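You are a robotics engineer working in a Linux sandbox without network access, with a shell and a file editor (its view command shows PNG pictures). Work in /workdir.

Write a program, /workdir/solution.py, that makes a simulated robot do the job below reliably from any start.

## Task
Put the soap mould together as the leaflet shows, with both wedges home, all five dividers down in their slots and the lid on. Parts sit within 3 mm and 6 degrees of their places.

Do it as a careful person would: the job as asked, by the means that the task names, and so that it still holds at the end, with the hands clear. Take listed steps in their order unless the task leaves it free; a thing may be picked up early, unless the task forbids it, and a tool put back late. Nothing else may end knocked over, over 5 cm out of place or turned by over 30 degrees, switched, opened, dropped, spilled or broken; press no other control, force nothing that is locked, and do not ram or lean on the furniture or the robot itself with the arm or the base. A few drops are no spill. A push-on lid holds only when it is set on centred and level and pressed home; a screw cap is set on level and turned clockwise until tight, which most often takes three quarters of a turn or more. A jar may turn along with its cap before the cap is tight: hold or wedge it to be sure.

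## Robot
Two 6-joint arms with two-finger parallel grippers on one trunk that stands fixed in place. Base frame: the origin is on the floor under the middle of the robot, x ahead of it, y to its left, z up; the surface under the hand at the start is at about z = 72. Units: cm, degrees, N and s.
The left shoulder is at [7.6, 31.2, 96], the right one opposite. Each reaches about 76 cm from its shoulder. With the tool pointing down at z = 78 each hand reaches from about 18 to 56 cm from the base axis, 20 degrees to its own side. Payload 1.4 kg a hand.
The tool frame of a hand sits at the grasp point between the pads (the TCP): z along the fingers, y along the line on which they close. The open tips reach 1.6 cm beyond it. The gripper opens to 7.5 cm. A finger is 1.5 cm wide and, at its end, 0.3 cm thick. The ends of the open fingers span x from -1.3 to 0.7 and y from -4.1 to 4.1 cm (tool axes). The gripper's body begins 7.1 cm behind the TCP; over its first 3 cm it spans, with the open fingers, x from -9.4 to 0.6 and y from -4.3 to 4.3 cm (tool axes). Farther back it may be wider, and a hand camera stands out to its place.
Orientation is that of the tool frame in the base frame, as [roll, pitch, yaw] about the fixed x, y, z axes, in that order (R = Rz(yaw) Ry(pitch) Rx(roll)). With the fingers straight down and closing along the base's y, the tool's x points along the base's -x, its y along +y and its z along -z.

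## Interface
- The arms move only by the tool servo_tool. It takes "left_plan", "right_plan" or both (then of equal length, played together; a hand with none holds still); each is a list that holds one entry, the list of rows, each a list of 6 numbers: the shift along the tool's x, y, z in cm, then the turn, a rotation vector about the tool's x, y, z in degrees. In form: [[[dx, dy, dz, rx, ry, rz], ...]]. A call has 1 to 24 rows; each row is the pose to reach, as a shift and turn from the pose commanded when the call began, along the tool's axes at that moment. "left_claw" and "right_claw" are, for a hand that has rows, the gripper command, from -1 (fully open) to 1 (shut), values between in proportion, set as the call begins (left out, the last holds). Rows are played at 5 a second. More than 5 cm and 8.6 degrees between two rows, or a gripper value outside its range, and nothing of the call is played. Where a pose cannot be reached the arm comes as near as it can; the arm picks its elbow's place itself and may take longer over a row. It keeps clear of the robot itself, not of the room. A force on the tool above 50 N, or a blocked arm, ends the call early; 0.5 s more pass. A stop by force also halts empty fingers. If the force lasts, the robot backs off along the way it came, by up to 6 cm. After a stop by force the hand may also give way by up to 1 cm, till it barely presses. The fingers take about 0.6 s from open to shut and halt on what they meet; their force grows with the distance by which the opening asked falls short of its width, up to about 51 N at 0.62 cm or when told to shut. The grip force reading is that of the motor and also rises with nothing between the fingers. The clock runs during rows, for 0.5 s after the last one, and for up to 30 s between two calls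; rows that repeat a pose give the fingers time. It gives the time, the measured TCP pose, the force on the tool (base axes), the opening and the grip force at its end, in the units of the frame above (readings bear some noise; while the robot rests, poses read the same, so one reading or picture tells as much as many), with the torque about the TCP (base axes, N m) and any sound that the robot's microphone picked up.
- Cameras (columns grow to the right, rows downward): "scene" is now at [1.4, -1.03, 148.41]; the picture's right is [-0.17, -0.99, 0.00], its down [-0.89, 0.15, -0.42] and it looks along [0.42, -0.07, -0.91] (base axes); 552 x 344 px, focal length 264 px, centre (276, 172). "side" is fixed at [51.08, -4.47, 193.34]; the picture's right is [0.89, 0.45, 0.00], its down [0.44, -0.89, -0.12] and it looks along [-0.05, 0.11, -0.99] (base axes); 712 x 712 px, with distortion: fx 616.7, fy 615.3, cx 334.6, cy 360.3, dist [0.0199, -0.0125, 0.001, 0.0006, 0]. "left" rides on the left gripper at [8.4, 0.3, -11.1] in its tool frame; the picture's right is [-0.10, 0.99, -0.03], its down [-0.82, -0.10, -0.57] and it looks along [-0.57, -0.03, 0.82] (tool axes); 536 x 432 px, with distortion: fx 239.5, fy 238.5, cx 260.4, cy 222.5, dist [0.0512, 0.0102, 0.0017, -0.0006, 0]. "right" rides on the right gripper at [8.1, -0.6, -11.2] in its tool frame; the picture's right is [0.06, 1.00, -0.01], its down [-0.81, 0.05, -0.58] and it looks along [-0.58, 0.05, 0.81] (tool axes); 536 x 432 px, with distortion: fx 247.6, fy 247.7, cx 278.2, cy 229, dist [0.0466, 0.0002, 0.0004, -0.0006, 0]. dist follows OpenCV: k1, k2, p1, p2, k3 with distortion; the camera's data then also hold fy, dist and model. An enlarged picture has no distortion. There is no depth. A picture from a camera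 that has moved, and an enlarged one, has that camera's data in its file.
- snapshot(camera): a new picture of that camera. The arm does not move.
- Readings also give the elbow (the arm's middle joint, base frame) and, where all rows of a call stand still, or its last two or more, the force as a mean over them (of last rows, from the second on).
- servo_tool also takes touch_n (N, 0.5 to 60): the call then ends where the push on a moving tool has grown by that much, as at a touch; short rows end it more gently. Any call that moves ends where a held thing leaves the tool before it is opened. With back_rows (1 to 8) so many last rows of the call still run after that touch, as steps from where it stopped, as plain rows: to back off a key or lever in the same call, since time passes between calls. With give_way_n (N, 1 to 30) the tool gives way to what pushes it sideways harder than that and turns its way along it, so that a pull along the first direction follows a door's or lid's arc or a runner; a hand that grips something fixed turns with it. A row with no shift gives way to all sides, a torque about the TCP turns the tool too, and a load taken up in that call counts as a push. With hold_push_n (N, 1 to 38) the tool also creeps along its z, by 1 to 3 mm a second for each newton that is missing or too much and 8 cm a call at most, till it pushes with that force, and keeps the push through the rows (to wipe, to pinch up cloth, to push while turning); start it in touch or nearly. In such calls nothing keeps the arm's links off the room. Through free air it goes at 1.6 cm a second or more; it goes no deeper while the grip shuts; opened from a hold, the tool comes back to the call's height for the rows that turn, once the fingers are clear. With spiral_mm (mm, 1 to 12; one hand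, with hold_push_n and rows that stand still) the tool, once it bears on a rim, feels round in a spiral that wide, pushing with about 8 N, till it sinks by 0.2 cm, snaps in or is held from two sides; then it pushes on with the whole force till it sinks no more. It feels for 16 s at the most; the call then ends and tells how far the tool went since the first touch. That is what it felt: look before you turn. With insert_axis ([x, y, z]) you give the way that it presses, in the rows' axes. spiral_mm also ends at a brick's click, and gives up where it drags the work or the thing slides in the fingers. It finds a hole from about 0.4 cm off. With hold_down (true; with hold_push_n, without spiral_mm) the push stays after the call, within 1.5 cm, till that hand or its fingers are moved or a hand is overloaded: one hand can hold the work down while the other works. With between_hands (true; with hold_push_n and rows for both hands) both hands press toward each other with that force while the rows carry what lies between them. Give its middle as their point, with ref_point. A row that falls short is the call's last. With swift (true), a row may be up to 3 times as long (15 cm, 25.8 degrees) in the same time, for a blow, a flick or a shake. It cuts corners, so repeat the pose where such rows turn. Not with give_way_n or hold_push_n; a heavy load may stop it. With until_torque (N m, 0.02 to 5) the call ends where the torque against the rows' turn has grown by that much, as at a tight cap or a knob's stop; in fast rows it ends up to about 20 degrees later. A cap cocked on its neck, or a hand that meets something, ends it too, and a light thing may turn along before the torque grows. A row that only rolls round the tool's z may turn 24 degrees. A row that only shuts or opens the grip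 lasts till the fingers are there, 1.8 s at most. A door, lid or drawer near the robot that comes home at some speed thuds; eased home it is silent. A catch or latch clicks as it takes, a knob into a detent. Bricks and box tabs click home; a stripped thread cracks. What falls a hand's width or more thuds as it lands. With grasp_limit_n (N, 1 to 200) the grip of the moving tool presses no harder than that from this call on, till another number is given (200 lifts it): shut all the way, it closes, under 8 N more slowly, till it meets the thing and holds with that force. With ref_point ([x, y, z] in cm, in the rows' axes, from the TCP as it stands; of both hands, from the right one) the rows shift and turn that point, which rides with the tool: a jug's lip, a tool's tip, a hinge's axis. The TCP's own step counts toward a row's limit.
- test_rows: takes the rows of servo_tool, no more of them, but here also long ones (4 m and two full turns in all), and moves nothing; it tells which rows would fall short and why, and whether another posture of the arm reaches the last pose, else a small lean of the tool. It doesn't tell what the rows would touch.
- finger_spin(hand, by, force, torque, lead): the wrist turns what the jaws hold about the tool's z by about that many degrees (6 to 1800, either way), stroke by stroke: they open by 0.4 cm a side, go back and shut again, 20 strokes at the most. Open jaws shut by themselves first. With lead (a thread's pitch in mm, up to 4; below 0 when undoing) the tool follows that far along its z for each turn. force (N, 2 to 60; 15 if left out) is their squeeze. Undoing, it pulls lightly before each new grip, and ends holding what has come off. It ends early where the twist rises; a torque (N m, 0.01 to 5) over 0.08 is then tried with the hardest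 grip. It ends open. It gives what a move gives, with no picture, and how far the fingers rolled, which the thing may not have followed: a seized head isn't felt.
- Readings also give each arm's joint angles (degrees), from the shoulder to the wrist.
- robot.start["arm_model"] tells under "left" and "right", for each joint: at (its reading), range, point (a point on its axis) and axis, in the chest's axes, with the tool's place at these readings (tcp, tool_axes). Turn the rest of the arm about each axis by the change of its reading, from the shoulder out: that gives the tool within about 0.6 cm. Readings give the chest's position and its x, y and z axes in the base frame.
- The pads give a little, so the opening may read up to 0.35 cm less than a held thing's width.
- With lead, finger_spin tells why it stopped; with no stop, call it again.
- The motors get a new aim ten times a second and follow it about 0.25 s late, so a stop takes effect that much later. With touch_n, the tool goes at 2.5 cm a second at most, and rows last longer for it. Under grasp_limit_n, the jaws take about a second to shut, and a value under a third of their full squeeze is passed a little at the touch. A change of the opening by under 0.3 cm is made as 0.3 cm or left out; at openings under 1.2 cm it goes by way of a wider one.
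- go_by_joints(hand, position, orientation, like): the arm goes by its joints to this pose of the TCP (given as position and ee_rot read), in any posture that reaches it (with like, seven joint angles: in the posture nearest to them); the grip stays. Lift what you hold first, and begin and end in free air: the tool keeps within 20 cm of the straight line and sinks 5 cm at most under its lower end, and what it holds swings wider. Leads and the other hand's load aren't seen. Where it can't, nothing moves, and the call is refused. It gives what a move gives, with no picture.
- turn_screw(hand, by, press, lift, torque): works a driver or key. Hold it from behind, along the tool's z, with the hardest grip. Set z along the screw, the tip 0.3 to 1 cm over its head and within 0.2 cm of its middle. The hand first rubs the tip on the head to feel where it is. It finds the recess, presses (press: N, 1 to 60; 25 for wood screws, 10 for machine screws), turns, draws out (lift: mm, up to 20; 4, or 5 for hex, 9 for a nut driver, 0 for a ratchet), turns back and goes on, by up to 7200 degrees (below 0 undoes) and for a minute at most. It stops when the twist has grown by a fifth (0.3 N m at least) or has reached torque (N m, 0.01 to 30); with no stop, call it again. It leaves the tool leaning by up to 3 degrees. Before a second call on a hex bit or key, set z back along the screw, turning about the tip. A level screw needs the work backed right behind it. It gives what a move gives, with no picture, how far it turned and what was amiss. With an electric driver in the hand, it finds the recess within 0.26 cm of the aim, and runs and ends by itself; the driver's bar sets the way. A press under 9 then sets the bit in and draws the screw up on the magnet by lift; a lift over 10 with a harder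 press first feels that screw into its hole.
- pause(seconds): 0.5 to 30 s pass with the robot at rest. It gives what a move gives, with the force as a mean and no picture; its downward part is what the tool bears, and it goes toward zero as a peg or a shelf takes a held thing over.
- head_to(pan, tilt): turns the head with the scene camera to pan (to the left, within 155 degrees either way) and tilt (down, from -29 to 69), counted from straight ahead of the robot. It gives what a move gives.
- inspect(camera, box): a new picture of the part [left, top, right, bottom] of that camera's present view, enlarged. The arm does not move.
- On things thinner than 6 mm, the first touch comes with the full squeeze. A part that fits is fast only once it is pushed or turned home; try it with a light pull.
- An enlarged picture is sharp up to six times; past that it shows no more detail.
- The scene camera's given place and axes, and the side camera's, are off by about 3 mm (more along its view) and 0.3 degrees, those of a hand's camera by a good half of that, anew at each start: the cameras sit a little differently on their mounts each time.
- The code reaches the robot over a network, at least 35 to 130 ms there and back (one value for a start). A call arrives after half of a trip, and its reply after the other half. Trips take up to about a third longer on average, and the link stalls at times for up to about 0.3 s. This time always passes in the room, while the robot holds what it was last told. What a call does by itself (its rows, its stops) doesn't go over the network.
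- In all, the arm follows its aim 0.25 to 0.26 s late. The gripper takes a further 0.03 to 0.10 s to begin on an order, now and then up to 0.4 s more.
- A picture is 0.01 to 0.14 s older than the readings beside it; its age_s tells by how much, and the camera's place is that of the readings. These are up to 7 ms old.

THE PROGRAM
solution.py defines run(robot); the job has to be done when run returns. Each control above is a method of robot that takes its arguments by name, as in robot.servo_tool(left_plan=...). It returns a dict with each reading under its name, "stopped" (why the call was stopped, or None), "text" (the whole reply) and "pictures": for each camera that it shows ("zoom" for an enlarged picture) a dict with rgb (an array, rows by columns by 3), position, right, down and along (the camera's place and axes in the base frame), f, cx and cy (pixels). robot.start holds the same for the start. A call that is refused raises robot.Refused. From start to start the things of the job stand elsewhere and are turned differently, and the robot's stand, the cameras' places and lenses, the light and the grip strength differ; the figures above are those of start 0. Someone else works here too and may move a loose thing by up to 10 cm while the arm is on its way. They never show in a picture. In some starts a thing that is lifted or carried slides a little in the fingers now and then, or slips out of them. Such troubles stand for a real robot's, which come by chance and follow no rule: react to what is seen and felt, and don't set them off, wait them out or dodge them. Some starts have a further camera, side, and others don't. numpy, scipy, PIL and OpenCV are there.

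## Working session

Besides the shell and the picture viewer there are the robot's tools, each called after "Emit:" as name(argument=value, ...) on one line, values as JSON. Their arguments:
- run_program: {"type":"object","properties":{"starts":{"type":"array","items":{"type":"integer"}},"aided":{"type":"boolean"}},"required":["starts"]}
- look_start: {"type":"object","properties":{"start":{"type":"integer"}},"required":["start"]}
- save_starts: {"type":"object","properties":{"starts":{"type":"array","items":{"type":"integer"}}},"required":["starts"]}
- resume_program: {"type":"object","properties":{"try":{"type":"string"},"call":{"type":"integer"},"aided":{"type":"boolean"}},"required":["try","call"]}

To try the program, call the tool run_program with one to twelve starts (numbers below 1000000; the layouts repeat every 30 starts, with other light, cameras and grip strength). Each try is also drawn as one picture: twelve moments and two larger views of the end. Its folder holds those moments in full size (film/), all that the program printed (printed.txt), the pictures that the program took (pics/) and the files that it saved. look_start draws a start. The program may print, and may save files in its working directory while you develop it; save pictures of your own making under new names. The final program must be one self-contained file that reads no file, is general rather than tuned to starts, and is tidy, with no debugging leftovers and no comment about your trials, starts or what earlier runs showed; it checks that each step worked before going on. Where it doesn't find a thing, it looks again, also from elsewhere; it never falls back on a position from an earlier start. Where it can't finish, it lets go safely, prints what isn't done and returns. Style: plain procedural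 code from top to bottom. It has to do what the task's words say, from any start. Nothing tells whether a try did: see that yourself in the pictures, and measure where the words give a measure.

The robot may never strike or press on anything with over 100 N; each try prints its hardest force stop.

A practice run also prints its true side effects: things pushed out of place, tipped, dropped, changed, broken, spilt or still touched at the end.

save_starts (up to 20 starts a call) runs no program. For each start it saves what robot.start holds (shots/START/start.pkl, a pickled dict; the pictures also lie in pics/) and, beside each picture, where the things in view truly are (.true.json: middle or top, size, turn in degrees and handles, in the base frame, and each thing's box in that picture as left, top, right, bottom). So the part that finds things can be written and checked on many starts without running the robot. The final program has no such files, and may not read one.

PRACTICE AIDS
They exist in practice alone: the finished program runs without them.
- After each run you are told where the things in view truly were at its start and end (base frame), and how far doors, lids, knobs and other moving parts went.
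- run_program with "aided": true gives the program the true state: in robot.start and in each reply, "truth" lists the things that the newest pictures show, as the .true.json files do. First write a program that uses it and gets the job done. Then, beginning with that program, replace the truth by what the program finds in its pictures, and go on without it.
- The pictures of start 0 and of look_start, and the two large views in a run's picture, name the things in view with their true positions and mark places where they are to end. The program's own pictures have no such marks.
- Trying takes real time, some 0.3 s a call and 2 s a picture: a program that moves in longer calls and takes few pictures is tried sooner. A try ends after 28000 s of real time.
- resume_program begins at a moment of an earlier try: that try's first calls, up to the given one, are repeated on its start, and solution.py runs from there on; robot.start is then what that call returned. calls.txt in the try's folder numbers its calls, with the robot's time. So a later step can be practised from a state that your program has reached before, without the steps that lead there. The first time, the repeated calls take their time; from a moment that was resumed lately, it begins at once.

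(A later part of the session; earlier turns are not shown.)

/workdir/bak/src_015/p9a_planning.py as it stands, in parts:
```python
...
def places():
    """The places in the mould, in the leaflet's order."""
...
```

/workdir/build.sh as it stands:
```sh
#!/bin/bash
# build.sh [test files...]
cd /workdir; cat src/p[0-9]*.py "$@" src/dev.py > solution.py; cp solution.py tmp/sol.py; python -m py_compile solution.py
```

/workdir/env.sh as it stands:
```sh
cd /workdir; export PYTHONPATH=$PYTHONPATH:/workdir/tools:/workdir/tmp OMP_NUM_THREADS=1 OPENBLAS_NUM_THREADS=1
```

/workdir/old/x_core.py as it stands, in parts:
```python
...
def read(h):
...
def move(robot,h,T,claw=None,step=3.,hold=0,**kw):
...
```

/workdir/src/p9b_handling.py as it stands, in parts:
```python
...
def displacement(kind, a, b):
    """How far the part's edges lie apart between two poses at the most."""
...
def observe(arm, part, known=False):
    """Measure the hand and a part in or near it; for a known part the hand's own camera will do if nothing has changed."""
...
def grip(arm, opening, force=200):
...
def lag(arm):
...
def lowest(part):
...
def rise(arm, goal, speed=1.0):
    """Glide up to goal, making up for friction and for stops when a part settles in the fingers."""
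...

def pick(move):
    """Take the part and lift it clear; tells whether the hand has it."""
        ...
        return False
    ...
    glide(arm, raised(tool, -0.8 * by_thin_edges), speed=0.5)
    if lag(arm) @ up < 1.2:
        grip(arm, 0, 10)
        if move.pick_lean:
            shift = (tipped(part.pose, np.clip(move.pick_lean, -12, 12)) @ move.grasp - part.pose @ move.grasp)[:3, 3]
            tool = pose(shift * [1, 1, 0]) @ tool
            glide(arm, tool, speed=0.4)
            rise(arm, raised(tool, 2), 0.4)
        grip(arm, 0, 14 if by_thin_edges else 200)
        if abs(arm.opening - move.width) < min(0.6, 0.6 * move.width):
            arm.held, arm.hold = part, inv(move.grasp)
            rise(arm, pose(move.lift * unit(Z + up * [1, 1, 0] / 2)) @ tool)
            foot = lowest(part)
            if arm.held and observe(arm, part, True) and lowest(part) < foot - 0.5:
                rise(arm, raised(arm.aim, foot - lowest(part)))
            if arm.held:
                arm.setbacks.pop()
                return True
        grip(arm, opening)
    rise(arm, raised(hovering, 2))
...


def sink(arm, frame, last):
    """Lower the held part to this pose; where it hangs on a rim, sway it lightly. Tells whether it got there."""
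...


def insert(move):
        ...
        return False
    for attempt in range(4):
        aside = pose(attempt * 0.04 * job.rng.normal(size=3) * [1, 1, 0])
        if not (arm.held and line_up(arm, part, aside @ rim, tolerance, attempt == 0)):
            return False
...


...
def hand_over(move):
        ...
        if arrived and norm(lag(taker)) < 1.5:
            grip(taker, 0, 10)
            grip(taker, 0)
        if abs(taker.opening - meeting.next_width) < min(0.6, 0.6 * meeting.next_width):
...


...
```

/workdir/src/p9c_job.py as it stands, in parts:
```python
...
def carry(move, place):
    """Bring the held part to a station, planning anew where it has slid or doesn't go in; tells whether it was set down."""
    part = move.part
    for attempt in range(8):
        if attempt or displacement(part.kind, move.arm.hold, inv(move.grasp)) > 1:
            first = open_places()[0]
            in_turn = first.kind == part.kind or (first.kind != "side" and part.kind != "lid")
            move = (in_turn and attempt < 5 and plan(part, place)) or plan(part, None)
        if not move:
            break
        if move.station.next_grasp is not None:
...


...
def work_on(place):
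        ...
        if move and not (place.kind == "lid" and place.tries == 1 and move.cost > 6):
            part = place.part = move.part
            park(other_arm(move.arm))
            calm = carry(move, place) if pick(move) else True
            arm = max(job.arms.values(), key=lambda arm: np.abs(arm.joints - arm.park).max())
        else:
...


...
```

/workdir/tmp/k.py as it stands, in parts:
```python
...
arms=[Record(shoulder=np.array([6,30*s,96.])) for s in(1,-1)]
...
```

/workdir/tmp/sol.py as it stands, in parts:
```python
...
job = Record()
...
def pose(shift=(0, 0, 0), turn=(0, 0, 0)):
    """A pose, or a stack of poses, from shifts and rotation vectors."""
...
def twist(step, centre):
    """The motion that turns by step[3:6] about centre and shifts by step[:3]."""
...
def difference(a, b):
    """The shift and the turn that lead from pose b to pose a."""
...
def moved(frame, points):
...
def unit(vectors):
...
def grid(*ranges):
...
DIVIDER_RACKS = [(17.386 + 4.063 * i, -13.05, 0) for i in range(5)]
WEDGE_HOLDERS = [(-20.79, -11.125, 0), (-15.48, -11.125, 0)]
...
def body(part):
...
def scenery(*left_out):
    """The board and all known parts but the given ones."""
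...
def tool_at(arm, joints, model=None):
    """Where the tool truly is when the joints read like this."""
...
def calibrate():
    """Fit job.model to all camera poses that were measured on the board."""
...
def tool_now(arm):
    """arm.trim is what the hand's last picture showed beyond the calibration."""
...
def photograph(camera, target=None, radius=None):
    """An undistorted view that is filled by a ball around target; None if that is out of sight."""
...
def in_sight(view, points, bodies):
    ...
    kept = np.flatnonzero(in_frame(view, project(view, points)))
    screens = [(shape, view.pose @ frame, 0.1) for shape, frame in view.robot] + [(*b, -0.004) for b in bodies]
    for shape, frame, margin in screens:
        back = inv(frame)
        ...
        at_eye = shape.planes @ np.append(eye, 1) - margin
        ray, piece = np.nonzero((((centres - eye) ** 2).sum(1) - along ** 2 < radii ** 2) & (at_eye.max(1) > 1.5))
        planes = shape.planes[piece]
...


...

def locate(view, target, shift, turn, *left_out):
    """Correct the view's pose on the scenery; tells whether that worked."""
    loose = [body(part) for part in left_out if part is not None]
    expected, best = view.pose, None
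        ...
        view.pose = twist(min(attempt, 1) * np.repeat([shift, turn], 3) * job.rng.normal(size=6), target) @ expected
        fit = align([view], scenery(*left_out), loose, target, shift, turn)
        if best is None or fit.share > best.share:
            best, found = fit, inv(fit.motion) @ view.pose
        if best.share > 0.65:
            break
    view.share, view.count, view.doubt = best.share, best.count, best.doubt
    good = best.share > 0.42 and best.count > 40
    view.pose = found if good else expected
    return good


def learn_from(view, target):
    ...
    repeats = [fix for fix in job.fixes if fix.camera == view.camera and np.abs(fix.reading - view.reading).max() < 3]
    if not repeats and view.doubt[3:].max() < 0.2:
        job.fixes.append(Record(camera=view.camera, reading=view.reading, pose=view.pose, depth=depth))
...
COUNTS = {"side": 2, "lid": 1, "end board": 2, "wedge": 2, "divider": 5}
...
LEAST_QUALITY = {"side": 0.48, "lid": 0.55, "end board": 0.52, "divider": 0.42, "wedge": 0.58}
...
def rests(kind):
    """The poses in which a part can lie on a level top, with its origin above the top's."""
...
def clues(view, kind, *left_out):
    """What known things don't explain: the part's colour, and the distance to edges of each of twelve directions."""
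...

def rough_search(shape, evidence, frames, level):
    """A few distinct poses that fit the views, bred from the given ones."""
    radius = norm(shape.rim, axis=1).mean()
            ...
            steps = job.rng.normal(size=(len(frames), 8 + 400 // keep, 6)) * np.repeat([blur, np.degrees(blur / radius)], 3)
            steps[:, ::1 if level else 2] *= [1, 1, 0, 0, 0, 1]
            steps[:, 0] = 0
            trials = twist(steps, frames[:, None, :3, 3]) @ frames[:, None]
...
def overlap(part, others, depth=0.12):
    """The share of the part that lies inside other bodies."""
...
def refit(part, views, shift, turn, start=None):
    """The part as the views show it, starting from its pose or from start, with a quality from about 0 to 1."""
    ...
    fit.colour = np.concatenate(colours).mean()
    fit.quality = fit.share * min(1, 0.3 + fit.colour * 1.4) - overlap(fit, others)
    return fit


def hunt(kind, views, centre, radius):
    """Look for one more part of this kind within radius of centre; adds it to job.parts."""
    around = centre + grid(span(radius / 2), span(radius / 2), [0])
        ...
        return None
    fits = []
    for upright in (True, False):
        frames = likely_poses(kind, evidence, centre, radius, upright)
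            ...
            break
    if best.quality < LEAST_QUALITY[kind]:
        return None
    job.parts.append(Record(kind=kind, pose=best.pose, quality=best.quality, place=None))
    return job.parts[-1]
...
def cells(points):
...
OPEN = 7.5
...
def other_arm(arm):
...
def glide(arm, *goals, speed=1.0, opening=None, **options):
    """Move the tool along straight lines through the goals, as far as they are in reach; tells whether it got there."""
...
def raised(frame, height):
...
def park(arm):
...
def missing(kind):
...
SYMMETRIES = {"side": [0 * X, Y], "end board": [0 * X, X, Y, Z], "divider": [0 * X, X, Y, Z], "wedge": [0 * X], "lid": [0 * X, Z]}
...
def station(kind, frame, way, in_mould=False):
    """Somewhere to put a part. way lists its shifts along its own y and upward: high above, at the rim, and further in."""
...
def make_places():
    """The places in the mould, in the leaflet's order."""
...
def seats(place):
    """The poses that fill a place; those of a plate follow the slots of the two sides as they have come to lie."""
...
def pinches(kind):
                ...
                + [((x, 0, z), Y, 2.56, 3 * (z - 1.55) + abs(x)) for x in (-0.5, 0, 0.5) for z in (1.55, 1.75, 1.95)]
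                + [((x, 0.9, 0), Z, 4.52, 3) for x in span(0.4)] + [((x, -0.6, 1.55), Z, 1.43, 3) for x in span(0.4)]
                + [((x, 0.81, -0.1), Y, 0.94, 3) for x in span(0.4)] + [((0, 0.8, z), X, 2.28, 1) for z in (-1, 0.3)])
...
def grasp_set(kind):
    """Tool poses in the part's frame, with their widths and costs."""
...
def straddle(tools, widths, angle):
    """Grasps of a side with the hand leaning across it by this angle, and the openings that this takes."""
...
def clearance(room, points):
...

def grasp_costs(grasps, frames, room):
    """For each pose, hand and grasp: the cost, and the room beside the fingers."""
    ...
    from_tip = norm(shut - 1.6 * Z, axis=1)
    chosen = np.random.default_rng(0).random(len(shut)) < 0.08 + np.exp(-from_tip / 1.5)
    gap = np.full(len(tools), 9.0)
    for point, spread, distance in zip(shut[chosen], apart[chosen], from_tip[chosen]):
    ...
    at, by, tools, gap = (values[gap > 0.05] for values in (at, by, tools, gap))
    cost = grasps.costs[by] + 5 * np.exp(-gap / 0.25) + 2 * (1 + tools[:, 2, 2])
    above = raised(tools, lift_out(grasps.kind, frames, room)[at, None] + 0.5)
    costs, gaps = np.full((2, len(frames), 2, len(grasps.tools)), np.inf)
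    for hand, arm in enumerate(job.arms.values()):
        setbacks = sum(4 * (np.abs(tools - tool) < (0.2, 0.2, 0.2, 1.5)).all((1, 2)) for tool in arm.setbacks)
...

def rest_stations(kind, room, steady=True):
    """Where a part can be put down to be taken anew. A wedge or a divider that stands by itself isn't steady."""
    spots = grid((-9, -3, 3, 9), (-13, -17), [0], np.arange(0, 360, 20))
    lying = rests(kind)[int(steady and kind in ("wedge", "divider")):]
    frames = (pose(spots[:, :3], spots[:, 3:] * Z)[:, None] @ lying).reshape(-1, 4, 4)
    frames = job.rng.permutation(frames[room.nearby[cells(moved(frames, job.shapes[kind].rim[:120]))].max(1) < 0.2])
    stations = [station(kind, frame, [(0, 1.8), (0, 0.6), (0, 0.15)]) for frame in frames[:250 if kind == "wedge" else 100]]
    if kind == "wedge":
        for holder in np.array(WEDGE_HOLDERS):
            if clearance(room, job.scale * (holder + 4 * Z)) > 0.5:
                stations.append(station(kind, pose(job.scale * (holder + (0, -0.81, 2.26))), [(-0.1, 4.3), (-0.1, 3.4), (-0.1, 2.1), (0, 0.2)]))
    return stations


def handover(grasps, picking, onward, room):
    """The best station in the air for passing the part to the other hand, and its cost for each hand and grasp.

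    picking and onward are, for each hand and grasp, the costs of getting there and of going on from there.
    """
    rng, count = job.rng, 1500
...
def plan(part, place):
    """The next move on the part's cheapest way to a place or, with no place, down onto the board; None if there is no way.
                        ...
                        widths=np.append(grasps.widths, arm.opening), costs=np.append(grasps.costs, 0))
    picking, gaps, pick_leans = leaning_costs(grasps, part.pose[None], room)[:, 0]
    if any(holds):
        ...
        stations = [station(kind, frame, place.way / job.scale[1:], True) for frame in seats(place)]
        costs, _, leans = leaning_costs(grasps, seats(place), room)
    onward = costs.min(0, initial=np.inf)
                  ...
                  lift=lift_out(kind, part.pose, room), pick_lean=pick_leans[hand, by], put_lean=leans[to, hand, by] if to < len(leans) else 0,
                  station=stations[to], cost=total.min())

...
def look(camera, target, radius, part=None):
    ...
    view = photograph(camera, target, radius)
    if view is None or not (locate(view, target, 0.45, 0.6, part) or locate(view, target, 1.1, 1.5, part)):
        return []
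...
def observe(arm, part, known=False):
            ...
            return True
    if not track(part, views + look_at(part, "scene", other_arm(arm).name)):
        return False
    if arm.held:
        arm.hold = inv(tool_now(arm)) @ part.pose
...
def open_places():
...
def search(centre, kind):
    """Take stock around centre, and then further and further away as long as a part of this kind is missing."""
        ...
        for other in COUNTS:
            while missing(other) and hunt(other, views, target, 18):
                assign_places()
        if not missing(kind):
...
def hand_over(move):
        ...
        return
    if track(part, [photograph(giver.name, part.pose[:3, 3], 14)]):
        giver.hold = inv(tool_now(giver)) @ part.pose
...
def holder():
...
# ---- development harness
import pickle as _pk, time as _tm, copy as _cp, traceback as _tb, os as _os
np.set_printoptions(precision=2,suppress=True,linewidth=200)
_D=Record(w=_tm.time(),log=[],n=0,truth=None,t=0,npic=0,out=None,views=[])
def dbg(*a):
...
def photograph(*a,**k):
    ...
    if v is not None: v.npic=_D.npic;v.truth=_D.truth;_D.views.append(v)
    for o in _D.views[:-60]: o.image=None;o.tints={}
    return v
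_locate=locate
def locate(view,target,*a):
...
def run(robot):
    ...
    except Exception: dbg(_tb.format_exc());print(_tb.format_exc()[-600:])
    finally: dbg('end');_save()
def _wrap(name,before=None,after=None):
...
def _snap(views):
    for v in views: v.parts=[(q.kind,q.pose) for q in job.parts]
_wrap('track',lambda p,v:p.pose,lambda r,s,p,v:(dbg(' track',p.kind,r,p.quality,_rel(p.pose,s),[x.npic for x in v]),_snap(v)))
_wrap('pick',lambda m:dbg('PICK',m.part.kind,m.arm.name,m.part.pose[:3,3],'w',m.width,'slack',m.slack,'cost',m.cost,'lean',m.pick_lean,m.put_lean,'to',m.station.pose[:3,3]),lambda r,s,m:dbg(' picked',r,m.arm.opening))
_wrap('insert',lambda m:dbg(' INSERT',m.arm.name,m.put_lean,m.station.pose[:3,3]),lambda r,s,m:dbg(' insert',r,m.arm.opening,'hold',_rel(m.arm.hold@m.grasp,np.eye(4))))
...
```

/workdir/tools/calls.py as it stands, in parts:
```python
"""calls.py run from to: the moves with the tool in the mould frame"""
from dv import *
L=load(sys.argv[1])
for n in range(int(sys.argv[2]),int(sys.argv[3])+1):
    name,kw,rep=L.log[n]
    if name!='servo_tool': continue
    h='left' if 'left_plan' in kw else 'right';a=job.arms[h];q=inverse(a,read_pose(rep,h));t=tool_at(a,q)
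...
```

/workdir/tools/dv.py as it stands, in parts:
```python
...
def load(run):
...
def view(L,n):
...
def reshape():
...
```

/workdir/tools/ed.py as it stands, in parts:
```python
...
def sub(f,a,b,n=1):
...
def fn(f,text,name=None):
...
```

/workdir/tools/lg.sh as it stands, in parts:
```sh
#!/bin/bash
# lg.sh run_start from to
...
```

View /workdir/tmp/a.png

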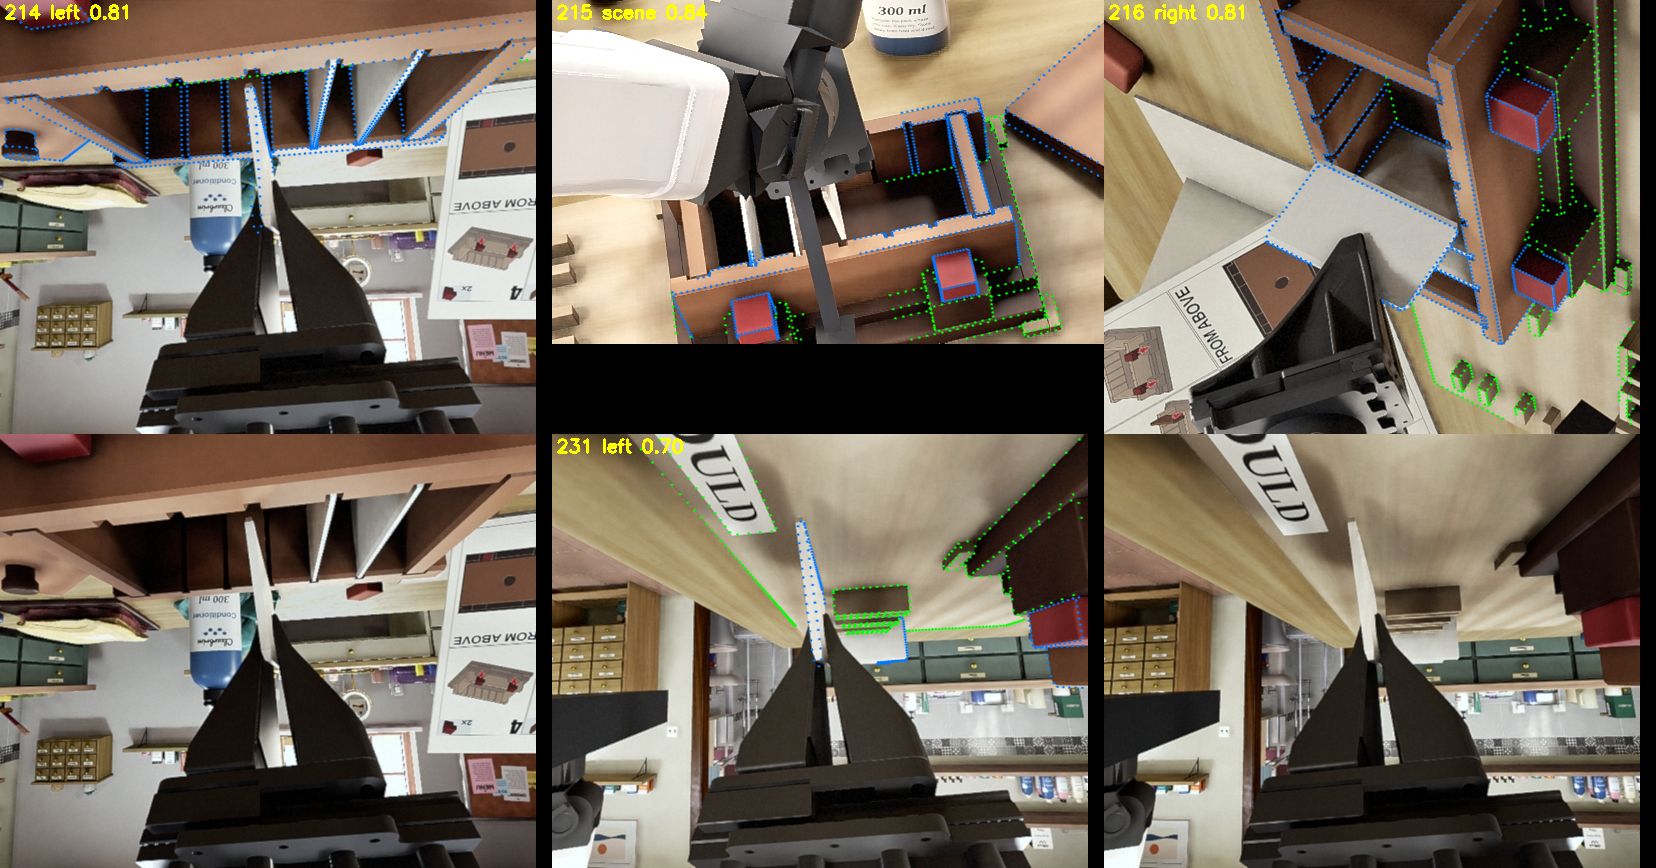

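```bash
. /workdir/env.sh; cd /workdir; python tools/calls.py 017_52 423 430; cat > tmp/z.py <<'E'
from dv import *
for r in ['016_%d'%i for i in(31,34,39,47)]+['017_%d'%i for i in(32,43,44,45,48,52)]:
    L=load(r);o=[]
    for n,(name,kw,rep) in enumerate(L.log):
        h='left' if 'left_plan' in kw else 'right'
        if kw.get('grasp_limit_n')==200 and kw[h+'_claw']==1: o.append('%.1f:%.0f>%.0f>%.0f'%(rep[h+'_opening'],L.log[n-1][2][h+'_grasp_force'],rep[h+'_grasp_force'],L.log[n+1][2][h+'_grasp_force']))
    print(r,*[x for x in o if x[0]=='0'],'|',o[2])
E
python tmp/z.py; tools/lg.sh 017_48 1040 1066 | cut -c1-130;  tools/lg.sh 017_48 1230 1350 | grep -v "line_up True\|state" | cut -c1-130
```

```text
423 l 6 | [ 26.5  -14.48   5.42] [ 0.    0.71 -0.7 ] bend 29 open 0.8 0.0 [2.6, -4.8, -0.2] 
424 l 4 | [ 26.45 -14.4    4.4 ] [-0.    0.71 -0.7 ] bend 29 open 0.8 0.0 [0.0, 0.1, 1.0] 
425 l 2 10 1.0 | [ 26.37 -14.37   4.4 ] [-0.    0.71 -0.7 ] bend 29 open 0.26 13.9 [0.0, 0.7, 2.1] 
426 l 2 200 1.0 | [ 26.36 -14.37   4.4 ] [-0.    0.71 -0.7 ] bend 29 open 0.26 14.0 [-0.5, 0.8, 1.6] 
427 l 8 | [ 26.36 -14.35  10.17] [-0.    0.71 -0.7 ] bend 23 open 0.26 13.9 [-0.2, -1.2, -0.5] 
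428 l 2 | [ 26.34 -14.33  10.74] [-0.01  0.71 -0.7 ] bend 22 open 0.26 13.8 [0.5, 0.5, -0.3] 
430 l 14 | [-0.02 -0.9  14.11] [-0.02  0.71 -0.71] bend 94 open 0.26 13.3 [1.2, -1.8, 0.3] 
016_31 0.2:12>51>52 0.2:13>51>51 0.2:12>51>50 0.3:9>9>9 0.2:19>20>19 | 1.1:22>51>52
016_34 0.3:15>15>15 0.2:15>60>60 0.3:15>14>14 0.2:14>60>60 0.3:13>13>13 | 1.1:13>60>60
016_39 0.2:14>56>56 0.2:14>14>14 0.2:23>23>23 0.2:14>56>56 0.2:13>56>56 | 1.1:7>56>56
016_47 0.2:12>59>59 0.8:11>11>0 0.8:13>13>0 0.2:14>59>59 0.2:14>59>60 0.2:15>59>59 0.2:15>59>59 0.2:14>59>59 0.2:13>59>58 0.3:13>58>59 0.2:12>59>59 | 1.0:25>53>52
017_32 0.2:13>58>58 0.3:12>12>12 0.2:14>58>58 0.2:14>58>58 0.2:12>58>58 | 1.1:22>58>58
017_43 0.2:13>52>52 0.2:13>52>52 0.2:13>13>13 0.2:22>21>22 0.2:13>52>51 | 1.3:10>52>51
017_44 0.2:21>21>21 0.2:13>50>50 0.2:14>14>14 0.2:22>22>22 0.2:12>50>50 | 1.3:10>50>50
017_45 0.0:41>41>0 0.0:0>41>0 | 2.2:8>48>0
017_48 0.2:12>50>50 0.2:13>49>50 0.2:13>51>50 0.2:12>51>50 0.0:15>14>0 0.0:8>9>0 0.3:11>11>11 0.2:19>19>19 | 1.4:10>50>50
017_52 0.3:14>15>14 0.2:14>58>58 0.3:14>14>14 0.2:31>30>31 0.2:15>58>58 0.2:14>58>58 | 1.1:7>58>58
[1041 p591] track wedge True .81 [-.01 .04 .18 -.83 1.01 .52] [590, 591]
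[1043 p592] line_up True 3 [-.09 .06 -.32 -.19 .22 -.06]
[1048 p594] line_up True 2 [-.02 .07 .18 .25 -.09 -.04]
[1049 p594] sink True 1 .21 [-.7, -.6, -.4]
[1050 p594] sink True 1 .24 [-1.3, 1.1, 1.9]
[1050 p594] insert True 2.28 hold [-.08 -.04 -.18 -1.01 .83 -.52]
[1055 p596] track wedge True .95 [ .07 -.08 -.04 .49 -1.38 -.64] [595, 596]
[1055 p596] PICK wedge left [-21.17 -12.27 2.26] w 2.33 slack .95 cost 7.62 lean .0 .0 to [ 6.42 -6.66 3.76]
[1059 p598] track wedge False .95 [ . -. . . -. .] [597, 598]
[1059 p598] line_up False 2 [-.13 -.06 -.03 .24 -.21 -.09]
[1059 p598] picked False 3.28
[1061 p600] track wedge False .95 [ . -. . . -. .] [599, 600]
[1061 p600] forget wedge [-21.17 -12.27 2.26]
[1061 p600] SEARCH wedge [-21.17 -12.27 2.26]
[1232 p679] track divider True .72 [-.09 -.04 .02 .47 -.49 1.09] [677, 678, 679]
[1248 p685] sink False 3 .8 [1.3, -.3, .8]
[1253 p688] track divider True .7 [-.17 .01 -.14 .06 -.8 .11] [686, 687, 688]
[1253 p688] line_up False 3 [ .09 -.05 .19 .15 -1.29 .14]
[1253 p688] insert False .2 hold [ .31 -.05 -.02 -1.06 -1.29 -.77]
[1256 p691] track divider True .68 [.18 . .16 .01 .01 .01] [689, 690, 691]
[1259 p694] misfit divider [.23 5.64 1.02]
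[1259 p694] INSERT right 0 [ 3. -13. 2.56]
[1264 p697] track divider True .76 [ .17 -.13 -.08 -.43 .39 -1.59] [695, 696, 697]
[1270 p699] sink True 1 .34 [-.4, -.3, 3.4]
[1270 p699] insert True .2 hold [-.12 -.1 .16 1.15 .39 1.18]
[1276 p702] track divider True .69 [ .22 -.05 .22 .39 .12 .52] [700, 701, 702]
[1276 p702] PICK divider right [ 2.81 -12.88 2.78] w .29 slack 1.4 cost 3.38 lean .0 .0 to [. .01 5.32]
[1281 p705] track divider True .75 [ . -.02 -.02 -.23 .12 -.03] [703, 704, 705]
[1288 p706] picked True .2
[1288 p706] INSERT right .0 [. .01 5.32]
[1293 p709] track divider True .65 [-.07 .01 -.27 .56 -1.38 1.49] [707, 708, 709]
[1300 p711] sink True 2 -.44 [-.3, .1, -1.0]
[1301 p711] sink True 1 .35 [-.3, -.2, 1.8]
[1302 p711] sink True 1 .36 [-1.8, -.6, 2.1]
[1305 p714] track divider True .68 [ .1 3.14 1.68 9.94 18.88 -38.04] [712, 713, 714]
[1311 p717] track divider False .68 [ . . . -. . .] [715, 716, 717]
[1311 p717] line_up False 3 [-.14 .34 .01 .13 .43 -.6 ]
[1311 p717] insert False .2 hold [-1.32 3.32 -.98 18.15 17.85 33.23]
[1314 p720] track divider False .68 [ . . . . . -.] [718, 719, 720]
[1317 p723] misfit divider [.41 5.49 1.3 ]
[1317 p723] HANDOVER right [ -3.16 -17.22 19.98] .29
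[1319 p724] track divider True .53 [ .03 -.05 .13 -1.11 -.72 -1.69] [724]
[1322 p725] track divider True .56 [ -.69 .41 -1.69 -3.46 -14.95 2.75] [725]
[1324 p726] track divider False .56 [ . . . . -. .] [726]
[1331 p726] handed [('left', False, 1.8), ('right', True, .2)]
[1331 p726] HANDOVER right [-16.54 -12.25 13.32] .29
[1333 p727] track divider True .72 [-1.09 .36 -1.58 6.05 -6.77 47.84] [727]
[1336 p728] track divider True .48 [-.1 .1 .34 1.36 1.98 4.14] [728]
[1338 p729] track divider True .66 [ .43 -.7 -.85 4.45 -15.02 4.46] [729]
[1345 p729] handed [('left', False, 1.8), ('right', True, .2)]
[1345 p729] INSERT right .0 [.01 .01 5.32]
[1350 p732] track divider False .66 [-. . . . . -.] [730, 731, 732]
[1350 p732] line_up False 3 [-. .34 -.19 .26 .12 .17]
[1350 p732] insert False .2 hold [ . . . -. -. -.]
```

```bash
. /workdir/env.sh; cd /workdir; cat > tools/locstat.py <<'E'
import re,sys,glob,numpy as np
R=[]
for f in sum((glob.glob('runs/%s*/dbg.txt'%a) for a in sys.argv[1:]),[]):
    on=False;kind=''
    for l in open(f):
        if 'PICK' in l: on=True;kind=l.split('PICK ')[1][:3]
        m=re.search(r'locate (left|right) (\d+) (\w+) (\S+) (\d+) \[(.*)\]',l)
        if on and m: v=np.array(m[6].split(),float);R.append((m[3]=='True',float(m[4]),int(m[5]),np.linalg.norm(v[:3]),np.linalg.norm(v[3:]),kind=='lid'))
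R=np.array(R);print(len(R),'failed',(R[:,0]==0).sum());R=R[R[:,0]==1]
for a,b in((.42,.5),(.5,.55),(.55,.6),(.6,.65),(.65,.7),(.7,.8),(.8,1.1)):
    for c,d in((0,150),(150,400),(400,1000)):
        S=R[(R[:,1]>=a)&(R[:,1]<b)&(R[:,2]>=c)&(R[:,2]<d)]
        if len(S): print(a,c,len(S),'lid',int(S[:,5].sum()),'shift',np.percentile(S[:,3],[50,90,100]).round(2),'turn',np.percentile(S[:,4],[50,90,100]).round(2))
E
python tools/locstat.py 016 017; grep -h " hunt " runs/01[5-7]*/dbg.txt | grep -oE "hunt [a-z ]+ 0\.[0-9]+" | sort | paste -s | sed 's/hunt //g'
```

```text
2919 failed 30
0.42 150 3 lid 3 shift [0.14 0.26 0.3 ] turn [0.23 0.45 0.5 ]
0.42 400 2 lid 1 shift [1.07 1.76 1.93] turn [1.91 2.06 2.09]
0.5 0 1 lid 1 shift [0.4 0.4 0.4] turn [0.52 0.52 0.52]
0.5 150 4 lid 4 shift [0.18 0.27 0.3 ] turn [0.73 0.89 0.9 ]
0.5 400 5 lid 2 shift [0.09 0.55 0.82] turn [0.15 1.11 1.49]
0.55 0 3 lid 3 shift [0.56 4.1  4.98] turn [0.85 2.2  2.53]
0.55 150 8 lid 6 shift [0.13 0.25 0.37] turn [0.62 2.   2.81]
0.55 400 22 lid 6 shift [0.15 1.07 1.63] turn [0.56 1.31 1.86]
0.6 0 4 lid 4 shift [1.4  4.34 5.25] turn [1.93 4.5  5.35]
0.6 150 8 lid 4 shift [0.11 1.07 2.85] turn [0.32 1.58 2.88]
0.6 400 76 lid 11 shift [0.13 0.4  1.17] turn [0.23 0.55 1.46]
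0.65 0 2 lid 1 shift [0.14 0.2  0.21] turn [0.48 0.74 0.8 ]
0.65 150 12 lid 8 shift [0.1  0.39 0.39] turn [0.26 0.35 0.57]
0.65 400 267 lid 29 shift [0.1  0.44 1.69] turn [0.15 0.61 1.96]
0.7 0 3 lid 1 shift [0.32 0.52 0.57] turn [0.61 1.86 2.17]
0.7 150 68 lid 33 shift [0.15 0.35 1.62] turn [0.23 0.85 1.19]
0.7 400 942 lid 69 shift [0.09 0.41 2.24] turn [0.13 0.56 3.52]
0.8 0 15 lid 2 shift [0.08 0.34 0.59] turn [0.33 0.89 0.94]
0.8 150 107 lid 16 shift [0.1  0.26 0.55] turn [0.18 0.64 1.85]
0.8 400 1337 lid 35 shift [0.06 0.3  2.19] turn [0.08 0.35 1.68]
divider 0.64	divider 0.65	divider 0.71	divider 0.73	divider 0.74	divider 0.75	divider 0.9	divider 0.95	end board 0.67	end board 0.88	lid 0.78	lid 0.81	side 0.5	side 0.5	side 0.78	wedge 0.83
```

```bash
. /workdir/env.sh; cd /workdir; cat tools/t_plan.py; cat > tmp/e.py <<'E'
from ed import *
# vision
sub('p5','''    screens = [(shape, view.pose @ frame, 0.1) for shape, frame in view.robot] + [(*b, -0.004) for b in bodies]
    for shape, frame, margin in screens:''','''    screens = [(shape, view.pose @ frame, 0.1, 1.5) for shape, frame in view.robot] + [(*b, -0.004, 0) for b in bodies]
    for shape, frame, margin, around_lens in screens:''')
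sub('p5','(at_eye.max(1) > 1.5))','(at_eye.max(1) > around_lens))')
sub('p5','''        if best is None or fit.share > best.share:
            best, found = fit, inv(fit.motion) @ view.pose
        if best.share > 0.65:
            break
    view.share, view.count, view.doubt = best.share, best.count, best.doubt
    good = best.share > 0.42 and best.count > 40
    view.pose = found if good else expected
    return good
''','''        fit.pose = inv(fit.motion) @ view.pose
        jump = norm(moved(fit.pose @ inv(expected), target) - target)
        fit.trust = fit.share - 12 / (1 + fit.count) - 0.09 * jump / max(shift, 1)
        if best is None or fit.trust > best.trust:
            best = fit
        if best.trust > 0.58:
            break
    view.share, view.count, view.doubt = best.share, best.count, best.doubt
    view.pose = best.pose if best.trust > 0.4 else expected
    return best.trust > 0.4


def follow_board(motion):
    """The board can slide on the table; motion is how the resting head seems to have moved."""
    step = difference(motion, np.eye(4)) * [1, 1, 0, 0, 0, 1]
    if norm(step[:2]) > 0.25 or abs(step[5]) > 0.5:
        for fix in job.fixes:
            fix.pose = twist(step, 0 * Z) @ fix.pose
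        calibrate()
        for arm in job.arms.values():
            arm.trim = np.eye(4)
            arm.aim = tool_at(arm, arm.command - arm.sag)
''')
sub('p5','''    if not repeats and view.doubt''','''    if repeats and view.camera == "scene" and view.share > 0.6:
        follow_board(view.pose @ inv(repeats[0].pose))
    if not repeats and view.doubt''')
E
python tmp/e.py
```

```text
from dv import *
def show(m):
    t=m.part.pose@m.grasp;u=m.station.pose@m.grasp;A=lambda t:np.degrees(np.arcsin(t[2,0]))
    return '%s%s%.0f'%(m.part.kind[0],m.arm.name[0].upper(),m.cost)+('(%d,%d)'%(abs(m.pick_lean),abs(m.put_lean)) if m.pick_lean or m.put_lean else '')+('[w%.1f %d,%d]'%(m.width,A(t),A(u)) if m.part.kind=='wedge' else '')+('' if m.station.in_mould else '>%s'%('H' if len(m.station.way)==3 else '%d'%np.degrees(np.arccos(m.station.pose[2,2]))))
for r in sys.argv[1:]:
    L=load(r.replace('runs/',''));reshape();t=time.time();o=[]
    if '009' in r or r[-2:] in('12','t8'): job.parts=pickle.load(open('tmp/parts_%s.pkl'%r.replace('runs/','').replace('start',''),'rb'))
    job.grasps={k:grasp_set(k) for k in COUNTS}
    for pl in make_places():
        for i in range(4):
            M=[m for m in(plan(p,pl) for p in job.parts if p.kind==pl.kind and p.place is None) if m]
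            if not M: o.append(pl.kind[0]+'NONE');break
            m=min(M,key=lambda m:m.cost);o.append(show(m)+(":%.1f"%abs(m.grasp[2,3]+m.grasp[2,2]) if m.part.kind[0] in "sedl" else ""));m.part.pose=m.station.pose
            if m.station.in_mould: m.part.place=pl;break
    print(r[-7:],*o,'%.0fs'%(time.time()-t),flush=True)
```

```bash
. /workdir/env.sh; cd /workdir; cat > tmp/e.py <<'E'
from ed import *
sub('p5','''            arm.aim = tool_at(arm, arm.command - arm.sag)
''','')
sub('p5','''def locate(view, target, shift, turn, *left_out):
    """Correct the view's pose on the scenery; tells whether that worked."""
    loose = [body(part) for part in left_out if part is not None]''','''def locate(view, target, shift, turn, left_out=None, jump_cost=0):
    """Correct the view's pose on the scenery; tells whether that worked."""
    loose = [body(left_out)] if left_out else []''')
sub('p5','scenery(*left_out), loose','scenery(left_out), loose')
sub('p5','0.09 * jump / max(shift, 1)','jump_cost * jump')
sub('p5','best.trust > 0.58','best.trust > 0.62')
sub('p9b','(locate(view, target, 0.45, 0.6, part) or locate(view, target, 1.1, 1.5, part))','(locate(view, target, 0.45, 0.6, part, 0.09) or locate(view, target, 1.1, 1.5, part, 0.09))')
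# hunting
sub('p6','''def rough_search(shape, evidence, frames, level):
    """A few distinct poses that fit the views, bred from the given ones."""''','''def in_plane(steps, normal):
    """What remains of the steps for a thing that can only slide and turn in a plane."""
    along = np.outer(normal, normal)
    return np.concatenate([steps[..., :3] - steps[..., :3] @ along, steps[..., 3:] @ along], -1)


def rough_search(shape, evidence, frames, confined, normal=Z):
    """A few distinct poses that fit the views, bred from the given ones; they may be confined to their plane."""''')
sub('p6','''            steps[:, ::1 if level else 2] *= [1, 1, 0, 0, 0, 1]
''','''            flat = np.s_[:, ::1 if confined else 2]
            steps[flat] = in_plane(steps[flat], normal)
''')
sub('p6',''' - overlap(fit, others)
''',''' - overlap(fit, others) - (skin[:, 2] < -1.4).mean()
''')
sub('p6','''def hunt(kind, views, centre, radius):
    """Look for one more part of this kind within radius of centre; adds it to job.parts."""''','''def hunt(kind, views, centre, radius, guesses=()):
    """Look for one more part of this kind within radius of centre; adds it to job.parts."""''')
sub('p6','''    fits = []
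    for upright''','''    fits = [refit(Record(kind=kind, pose=frame), views, 0.1, 1) for frame in guesses]
    for upright''')
sub('p6','''    if best.quality < LEAST_QUALITY[kind]:
        return None''','''    if best.quality < LEAST_QUALITY[kind] + 0.04 + 8 / (1 + best.count):
        return None''')
sub('p6','quality=best.quality, place=None))','quality=best.quality, place=None, misses=0))')
sub('p9b','''            while missing(other) and hunt(other, views, target, 18):
''','''            guesses = [place.pose for place in open_places() if place.kind == other and norm(place.pose[:3, 3] - target) < 18]
            while missing(other) and hunt(other, views, target, 18, guesses):
''')
fn('p9b','''
def track(part, views, pinch=None):
    """Update the pose of a part that is about where it was; tells whether the views show it.

    A part that is held can hardly do more than slide and turn between the pads, which close along pinch.
    """
    views = [view for view in views if view is not None]
    if not views:
        return False
    held, shift, turn = pinch is not None, 0.2, 2
    if held:
        shift, turn = 0.2 - 0.1 * pinch ** 2, 0.5 + 1.5 * pinch ** 2
    best = refit(part, views, shift, turn)
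    for confined in [True] * held + [False] * (not held or part.kind != "divider"):
        if best.quality > LEAST_QUALITY[part.kind] + 0.15:
            break
        steps = job.rng.normal(size=(4000, 6)) * np.repeat([1, 15] if confined else [0.8, 10], 3)
        frames = twist(in_plane(steps, pinch) if confined else steps, part.pose[:3, 3]) @ part.pose
        evidence = [clues(view, part.kind, part) for view in views]
        frames = rough_search(job.shapes[part.kind], evidence, frames, confined, pinch if confined else Z)
        fits = [refit(part, views, shift, turn if confined else 2, frame) for frame in frames]
        best = max([best] + [fit for fit in fits if fit.quality > best.quality + 0.04 + 7 / (1 + fit.count)], key=lambda fit: fit.quality)
    if best.quality < LEAST_QUALITY[part.kind]:
        return False
    part.pose, part.quality = best.pose, best.quality
    return True
''')
sub('p9b','''other_arm(arm).name)):
        return False
    if arm.held:''','''other_arm(arm).name), tool_now(arm)[:3, 1] if arm.held else None):
        return False
    if arm.held:''')
sub('p9b','''    if track(part, [photograph(giver.name, part.pose[:3, 3], 14)]):''','''    if track(part, [photograph(giver.name, part.pose[:3, 3], 14)], tool_now(giver)[:3, 1]):''')
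sub('dev',"_wrap('track',lambda p,v:p.pose,lambda r,s,p,v:","_wrap('track',lambda p,v,*a:p.pose,lambda r,s,p,v,*a:")
sub('dev',"    for o in _D.views[:-60]: o.image=None;o.tints={}\n","    for o in _D.views[:-1]:\n        if _sys.getrefcount(o)<=4: o.image=None;o.tints={}\n")
sub('dev',"os as _os","os as _os, sys as _sys, resource as _rs")
sub('dev',"dbg('end')","dbg('end',_rs.getrusage(0).ru_maxrss//1000,'MB')")
sub('dev',"[x.npic for x in v]),_snap(v)))\n_wrap('pick'","[x.npic for x in v if x]),_snap([x for x in v if x])))\n_wrap('pick'")
# planning
sub('p9a','''[((x, -0.6, 1.55), Z, 1.43, 3) for''','''[((x, -0.9, 1.55), Z, 1.43, 5) for''')
sub('p9a','''    chosen = np.random.default_rng(0).random(len(shut)) < 0.08 + np.exp(-from_tip / 1.5)
''','''    chosen = thinned(shut + apart, 0.45 + 0.13 * from_tip)
''')
sub('p9a','''def grasp_costs(''','''def thinned(points, spacing):
    """Indices of points that cover all of them within their spacing; the last ones come first."""
    kept, free = [], np.ones(len(points), bool)
    while free.any():
        kept.append(np.flatnonzero(free)[-1])
        free &= norm(points - points[kept[-1]], axis=1) > spacing
    return kept


def grasp_costs(''')
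sub('p9a','''+ 2 * (1 + tools[:, 2, 2])
''','''+ 2 * (1 + tools[:, 2, 2])
    camera_height = tools[:, 2, :3] @ (8.4, 0, -11.1)
    cost += np.maximum(4.5 - camera_height, 0) * (1.2 if grasps.kind == "lid" else 0.5)
''')
fn('p9a','''
def leaning_costs(grasps, frames, room, angles, free):
    """Like grasp_costs, but the hand may lean across a side that it can't reach otherwise; also gives that lean.

    Up to the free angle the side can tip along with the hand.
    """
    options = []
    for angle in angles if grasps.kind == "side" else [0]:
        tools, widths = straddle(grasps.tools, grasps.widths, angle)
        widths[(grasps.widths > 2) & (angle != 0)] = OPEN
        costs, gaps = grasp_costs(Record(kind=grasps.kind, tools=tools, widths=widths, costs=grasps.costs), frames, room)
        options.append([costs + (angle != 0) + abs(angle) / 5 + 0.8 * max(abs(angle) - free, 0), gaps, np.full(gaps.shape, angle)])
    options = np.array(options)
    return np.take_along_axis(options, options[:, :1].argmin(0)[None], 0)[0]
''')
sub('p9a','leaning_costs(grasps, part.pose[None], room)[:, 0]','leaning_costs(grasps, part.pose[None], room, range(-42, 43, 6), 14)[:, 0]')
sub('p9a','leaning_costs(grasps, seats(place), room)','leaning_costs(grasps, seats(place), room, range(-42, 43, 6) if place is job.places[0] else [0], 42)')
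sub('p9a','station=stations[to], cost=total.min())','station=stations[to], cost=total.min() + 5 * part.misses)')
E
python tmp/e.py; ./build.sh; cat > tools/t_plan.py <<'E'
from dv import *
import io,resource
def show(m):
    t=m.part.pose@m.grasp;u=m.station.pose@m.grasp
    return '%s%s%.0f'%(m.part.kind[0],m.arm.name[0].upper(),m.cost)+('(%d,%d)'%(abs(m.pick_lean),abs(m.put_lean)) if m.pick_lean or m.put_lean else '')+('w%.1f'%(m.width) if m.part.kind=='wedge' or m.width>4 else '')+('' if m.station.in_mould else '>%s'%('X' if m.station.next_grasp is not None else 'H' if len(m.station.way)==4 else '%d'%np.degrees(np.arccos(m.station.pose[2,2]))))+('x%.0f'%(m.grasp[0,3]+m.grasp[0,2]) if m.pick_lean else '')+('c%.0f'%(t[2,:3]@(8.4,0,-11.1)) if m.part.kind=='lid' else '')
kinds=sys.argv[1]
for r in sys.argv[2:]:
    L=load(r);sol._D.out=io.StringIO();reshape();t=time.time();o=[]
    job.parts=[Record(kind=k,pose=p,place=None,misses=0) for k,p in [v for v in L.views if v.npic==20][0].parts]
    job.grasps={k:grasp_set(k) for k in COUNTS if k[0] in kinds};job.places=make_places()
    for pl in job.places:
        if pl.kind[0] not in kinds:
            p=[p for p in job.parts if p.kind==pl.kind and p.place is None]
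            if p: p[0].pose=pl.pose;p[0].place=pl
            continue
        for i in range(5):
            h=holder()
            M=[m for m in(plan(p,pl) for p in ([pl.part] if pl.part else job.parts) if p.kind==pl.kind and p.place is None) if m]
            if h: h.held=None
            if not M: o.append(pl.kind[0]+'NONE');break
            m=min(M,key=lambda m:m.cost);o.append(show(m));m.part.pose=m.station.pose;pl.part=m.part
            if m.station.next_grasp is not None: a=other_arm(m.arm);a.held=m.part;a.hold=inv(m.station.next_grasp);a.opening=m.station.next_width
            if m.station.in_mould: m.part.place=pl;break
    print(r[-7:],*o,'%.0fs'%(time.time()-t),resource.getrusage(0).ru_maxrss//1000,flush=True)
E
python tools/t_plan.py sl 016_{31,34,39,47} 017_{32,43,44,45,48,52}
```

```text
016_31 sL5(0,6) sL1 lR3c5 2s 321
016_34 sR25(24,6)x7 sR9(12,0)x7 lR0c10 4s 397
016_39 sR2 sR1 lR0c11 2s 397
016_47 sL11(6,30)x1 sL17(24,0)x1 lNONE 2s 397
017_32 sL4(0,6) sL1 lNONE 4s 406
017_43 sL16(12,42)x1 sL29(18,0)>0x-1 sL7 lNONE 4s 433
017_44 sR23(24,18)x1 sR15(18,0)x7 lR1c7 2s 433
017_45 sL23(12,0)>0x-1 sR5(0,12) sR21(24,0)x7 lR2c5 3s 433
017_48 sL18(12,36)x4 sL30(24,0)>0x-1 sR1 lR1c5 3s 433
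017_52 sL1 sL1 lNONE 4s 433
```

```bash
. /workdir/env.sh; cd /workdir; cat > tmp/e.py <<'E'
from ed import *
s=open('src/p9b_handling.py').read()
a=s.index('    if lag(arm) @ up < 1.2:');b=s.index('def sink(')
s=s[:a]+'''    if lag(arm) @ up < 1.2:
        if part.kind != "divider" or by_thin_edges:
            grip(arm, 0, 4 if move.pick_lean else 10)
        if move.pick_lean:
            ease_out(arm)
        grip(arm, 0, 14 if by_thin_edges else 200)
        if abs(arm.opening - move.width) < min(0.6, 0.6 * move.width):
            arm.held, arm.hold = part, inv(move.grasp)
            lift(arm, move.lift * unit(Z + up * [1, 1, 0] / 2), tool)
            if arm.held:
                arm.setbacks.pop()
                return True
        grip(arm, opening)
    rise(arm, raised(hovering, 2))
    return False


'''+s[b:]
s=s.replace('def pick(move):','''def ease_out(arm):
    """Draw a side out of its rack with a leaning hand; a firm grip would jam it there."""
    height = tool_now(arm)[2, 3] + 2
    for _ in range(5):
        if tool_now(arm)[2, 3] < height:
            glide(arm, raised(arm.aim, 1.3), speed=0.5)


def lift(arm, shift, tool):
    """Raise the held part by shift, and further if it has slid down in the fingers."""
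    part = arm.held
    height = lowest(part) + shift[2]
    rise(arm, pose(shift) @ tool)
    for _ in range(2):
        if not (arm.held and observe(arm, part, True) and lowest(part) < height - 0.8):
            break
        rise(arm, raised(arm.aim, height - lowest(part)))


def pick(move):''')
open('src/p9b_handling.py','w').write(s)
sub('p9b','''    for attempt in range(4):
        aside = pose(attempt * 0.04 * job.rng.normal(size=3) * [1, 1, 0])
''','''    for attempt, across in enumerate((0, 0, 0.16, -0.16)):
        aside = pose((across * goal.pose[:3, 1] + attempt * 0.05 * job.rng.normal() * goal.pose[:3, 0]) * [1, 1, 0])
''')
sub('p9b','''            grip(taker, 0, 10)
''','''            grip(taker, 0, 10 if meeting.next_width > 1 else 200)
''')
fn('p9a','''
def rest_stations(kind, room, steady=True):
    """Where a part can be put down to be taken anew. A wedge that stands on its tongue isn't steady."""
    spots = grid((-9, -3, 3, 9), (-13, -17), [0], np.arange(0, 360, 20))
    lying = rests(kind)[int(kind == "divider" or (kind == "wedge" and steady)):]
    frames = (pose(spots[:, :3], spots[:, 3:] * Z)[:, None] @ lying).reshape(-1, 4, 4)
    frames = job.rng.permutation(frames[room.nearby[cells(moved(frames, job.shapes[kind].rim[:120]))].max(1) < 0.2])
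    stations = [station(kind, frame, [(0, 1.8), (0, 0.6), (0, 0.15)]) for frame in frames[:250 if kind == "wedge" else 100]]
    if kind == "wedge":
        holders = job.scale * np.add(WEDGE_HOLDERS, (0, -0.81, 2.26))
        stations += [station(kind, pose(middle), [(-0.1, 4.3), (-0.1, 3.4), (-0.1, 2.1), (0, 0.2)])
                     for middle in holders if clearance(room, middle + 1.8 * Z) > 0.5]
    if kind == "divider":
        racks = job.scale * np.add(DIVIDER_RACKS, 2.6 * Z)
        stations += [station(kind, pose(middle, 90 * Z) @ pose(turn=180 * axis), [(0, 3.3), (0, 2.45), (0, 1.2), (0, 0.2)])
                     for middle in racks if clearance(room, middle + grid([0], range(-4, 5), [0.5])).min() > 0.5
                     for axis in SYMMETRIES[kind]]
    return stations
''')
sub('p9c','''        if attempt or displacement(part.kind, move.arm.hold, inv(move.grasp)) > 1:
            first = open_places()[0]
            in_turn = first.kind == part.kind or (first.kind != "side" and part.kind != "lid")
''','''        first = open_places()[0]
        in_turn = first.kind == part.kind or (first.kind != "side" and part.kind != "lid")
        as_planned = move.arm.held and displacement(part.kind, move.arm.hold, inv(move.grasp)) < 1
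        if not (in_turn and as_planned and attempt <= move.station.in_mould):
''')
sub('p9c','''            part = place.part = move.part
            park(other_arm(move.arm))
            calm = carry(move, place) if pick(move) else True
''','''            part = move.part
            park(other_arm(move.arm))
            if pick(move):
                place.part, calm = part, carry(move, place)
            else:
                part.misses += 1
''')
E
python tmp/e.py; cat > src/t_sides.py <<'E'


_mp = make_places
make_places = lambda: _mp()[:2]
E
./build.sh src/t_sides.py; grep -n "def carry" -A28 src/p9c_job.py
```

```text
7:def carry(move, place):
8-    """Bring the held part to a station, planning anew where it has slid or doesn't go in; tells whether it was set down."""
9-    part = move.part
10-    for attempt in range(8):
11-        first = open_places()[0]
12-        in_turn = first.kind == part.kind or (first.kind != "side" and part.kind != "lid")
13-        as_planned = move.arm.held and displacement(part.kind, move.arm.hold, inv(move.grasp)) < 1
14-        if not (in_turn and as_planned and attempt <= move.station.in_mould):
15-            move = (in_turn and attempt < 5 and plan(part, place)) or plan(part, None)
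16-        if not move:
17-            break
18-        if move.station.next_grasp is not None:
19-            hand_over(move)
20-        elif insert(move):
21-            part.pose = move.station.pose
22-            release(move)
23-            return True
24-        elif move.arm.held:
25-            move.arm.setbacks.append(move.station.pose @ move.grasp)
26-            observe(move.arm, part)
27-            review(look_at_mould(part), 4 * Z, 14)
28-        if not holder():
29-            return False
30-    put_down(holder())
31-    return False
32-
33-
34-def put_down(arm):
35-    """Lower the held part, however it sits in the hand, onto the free front of the board and let go."""
```

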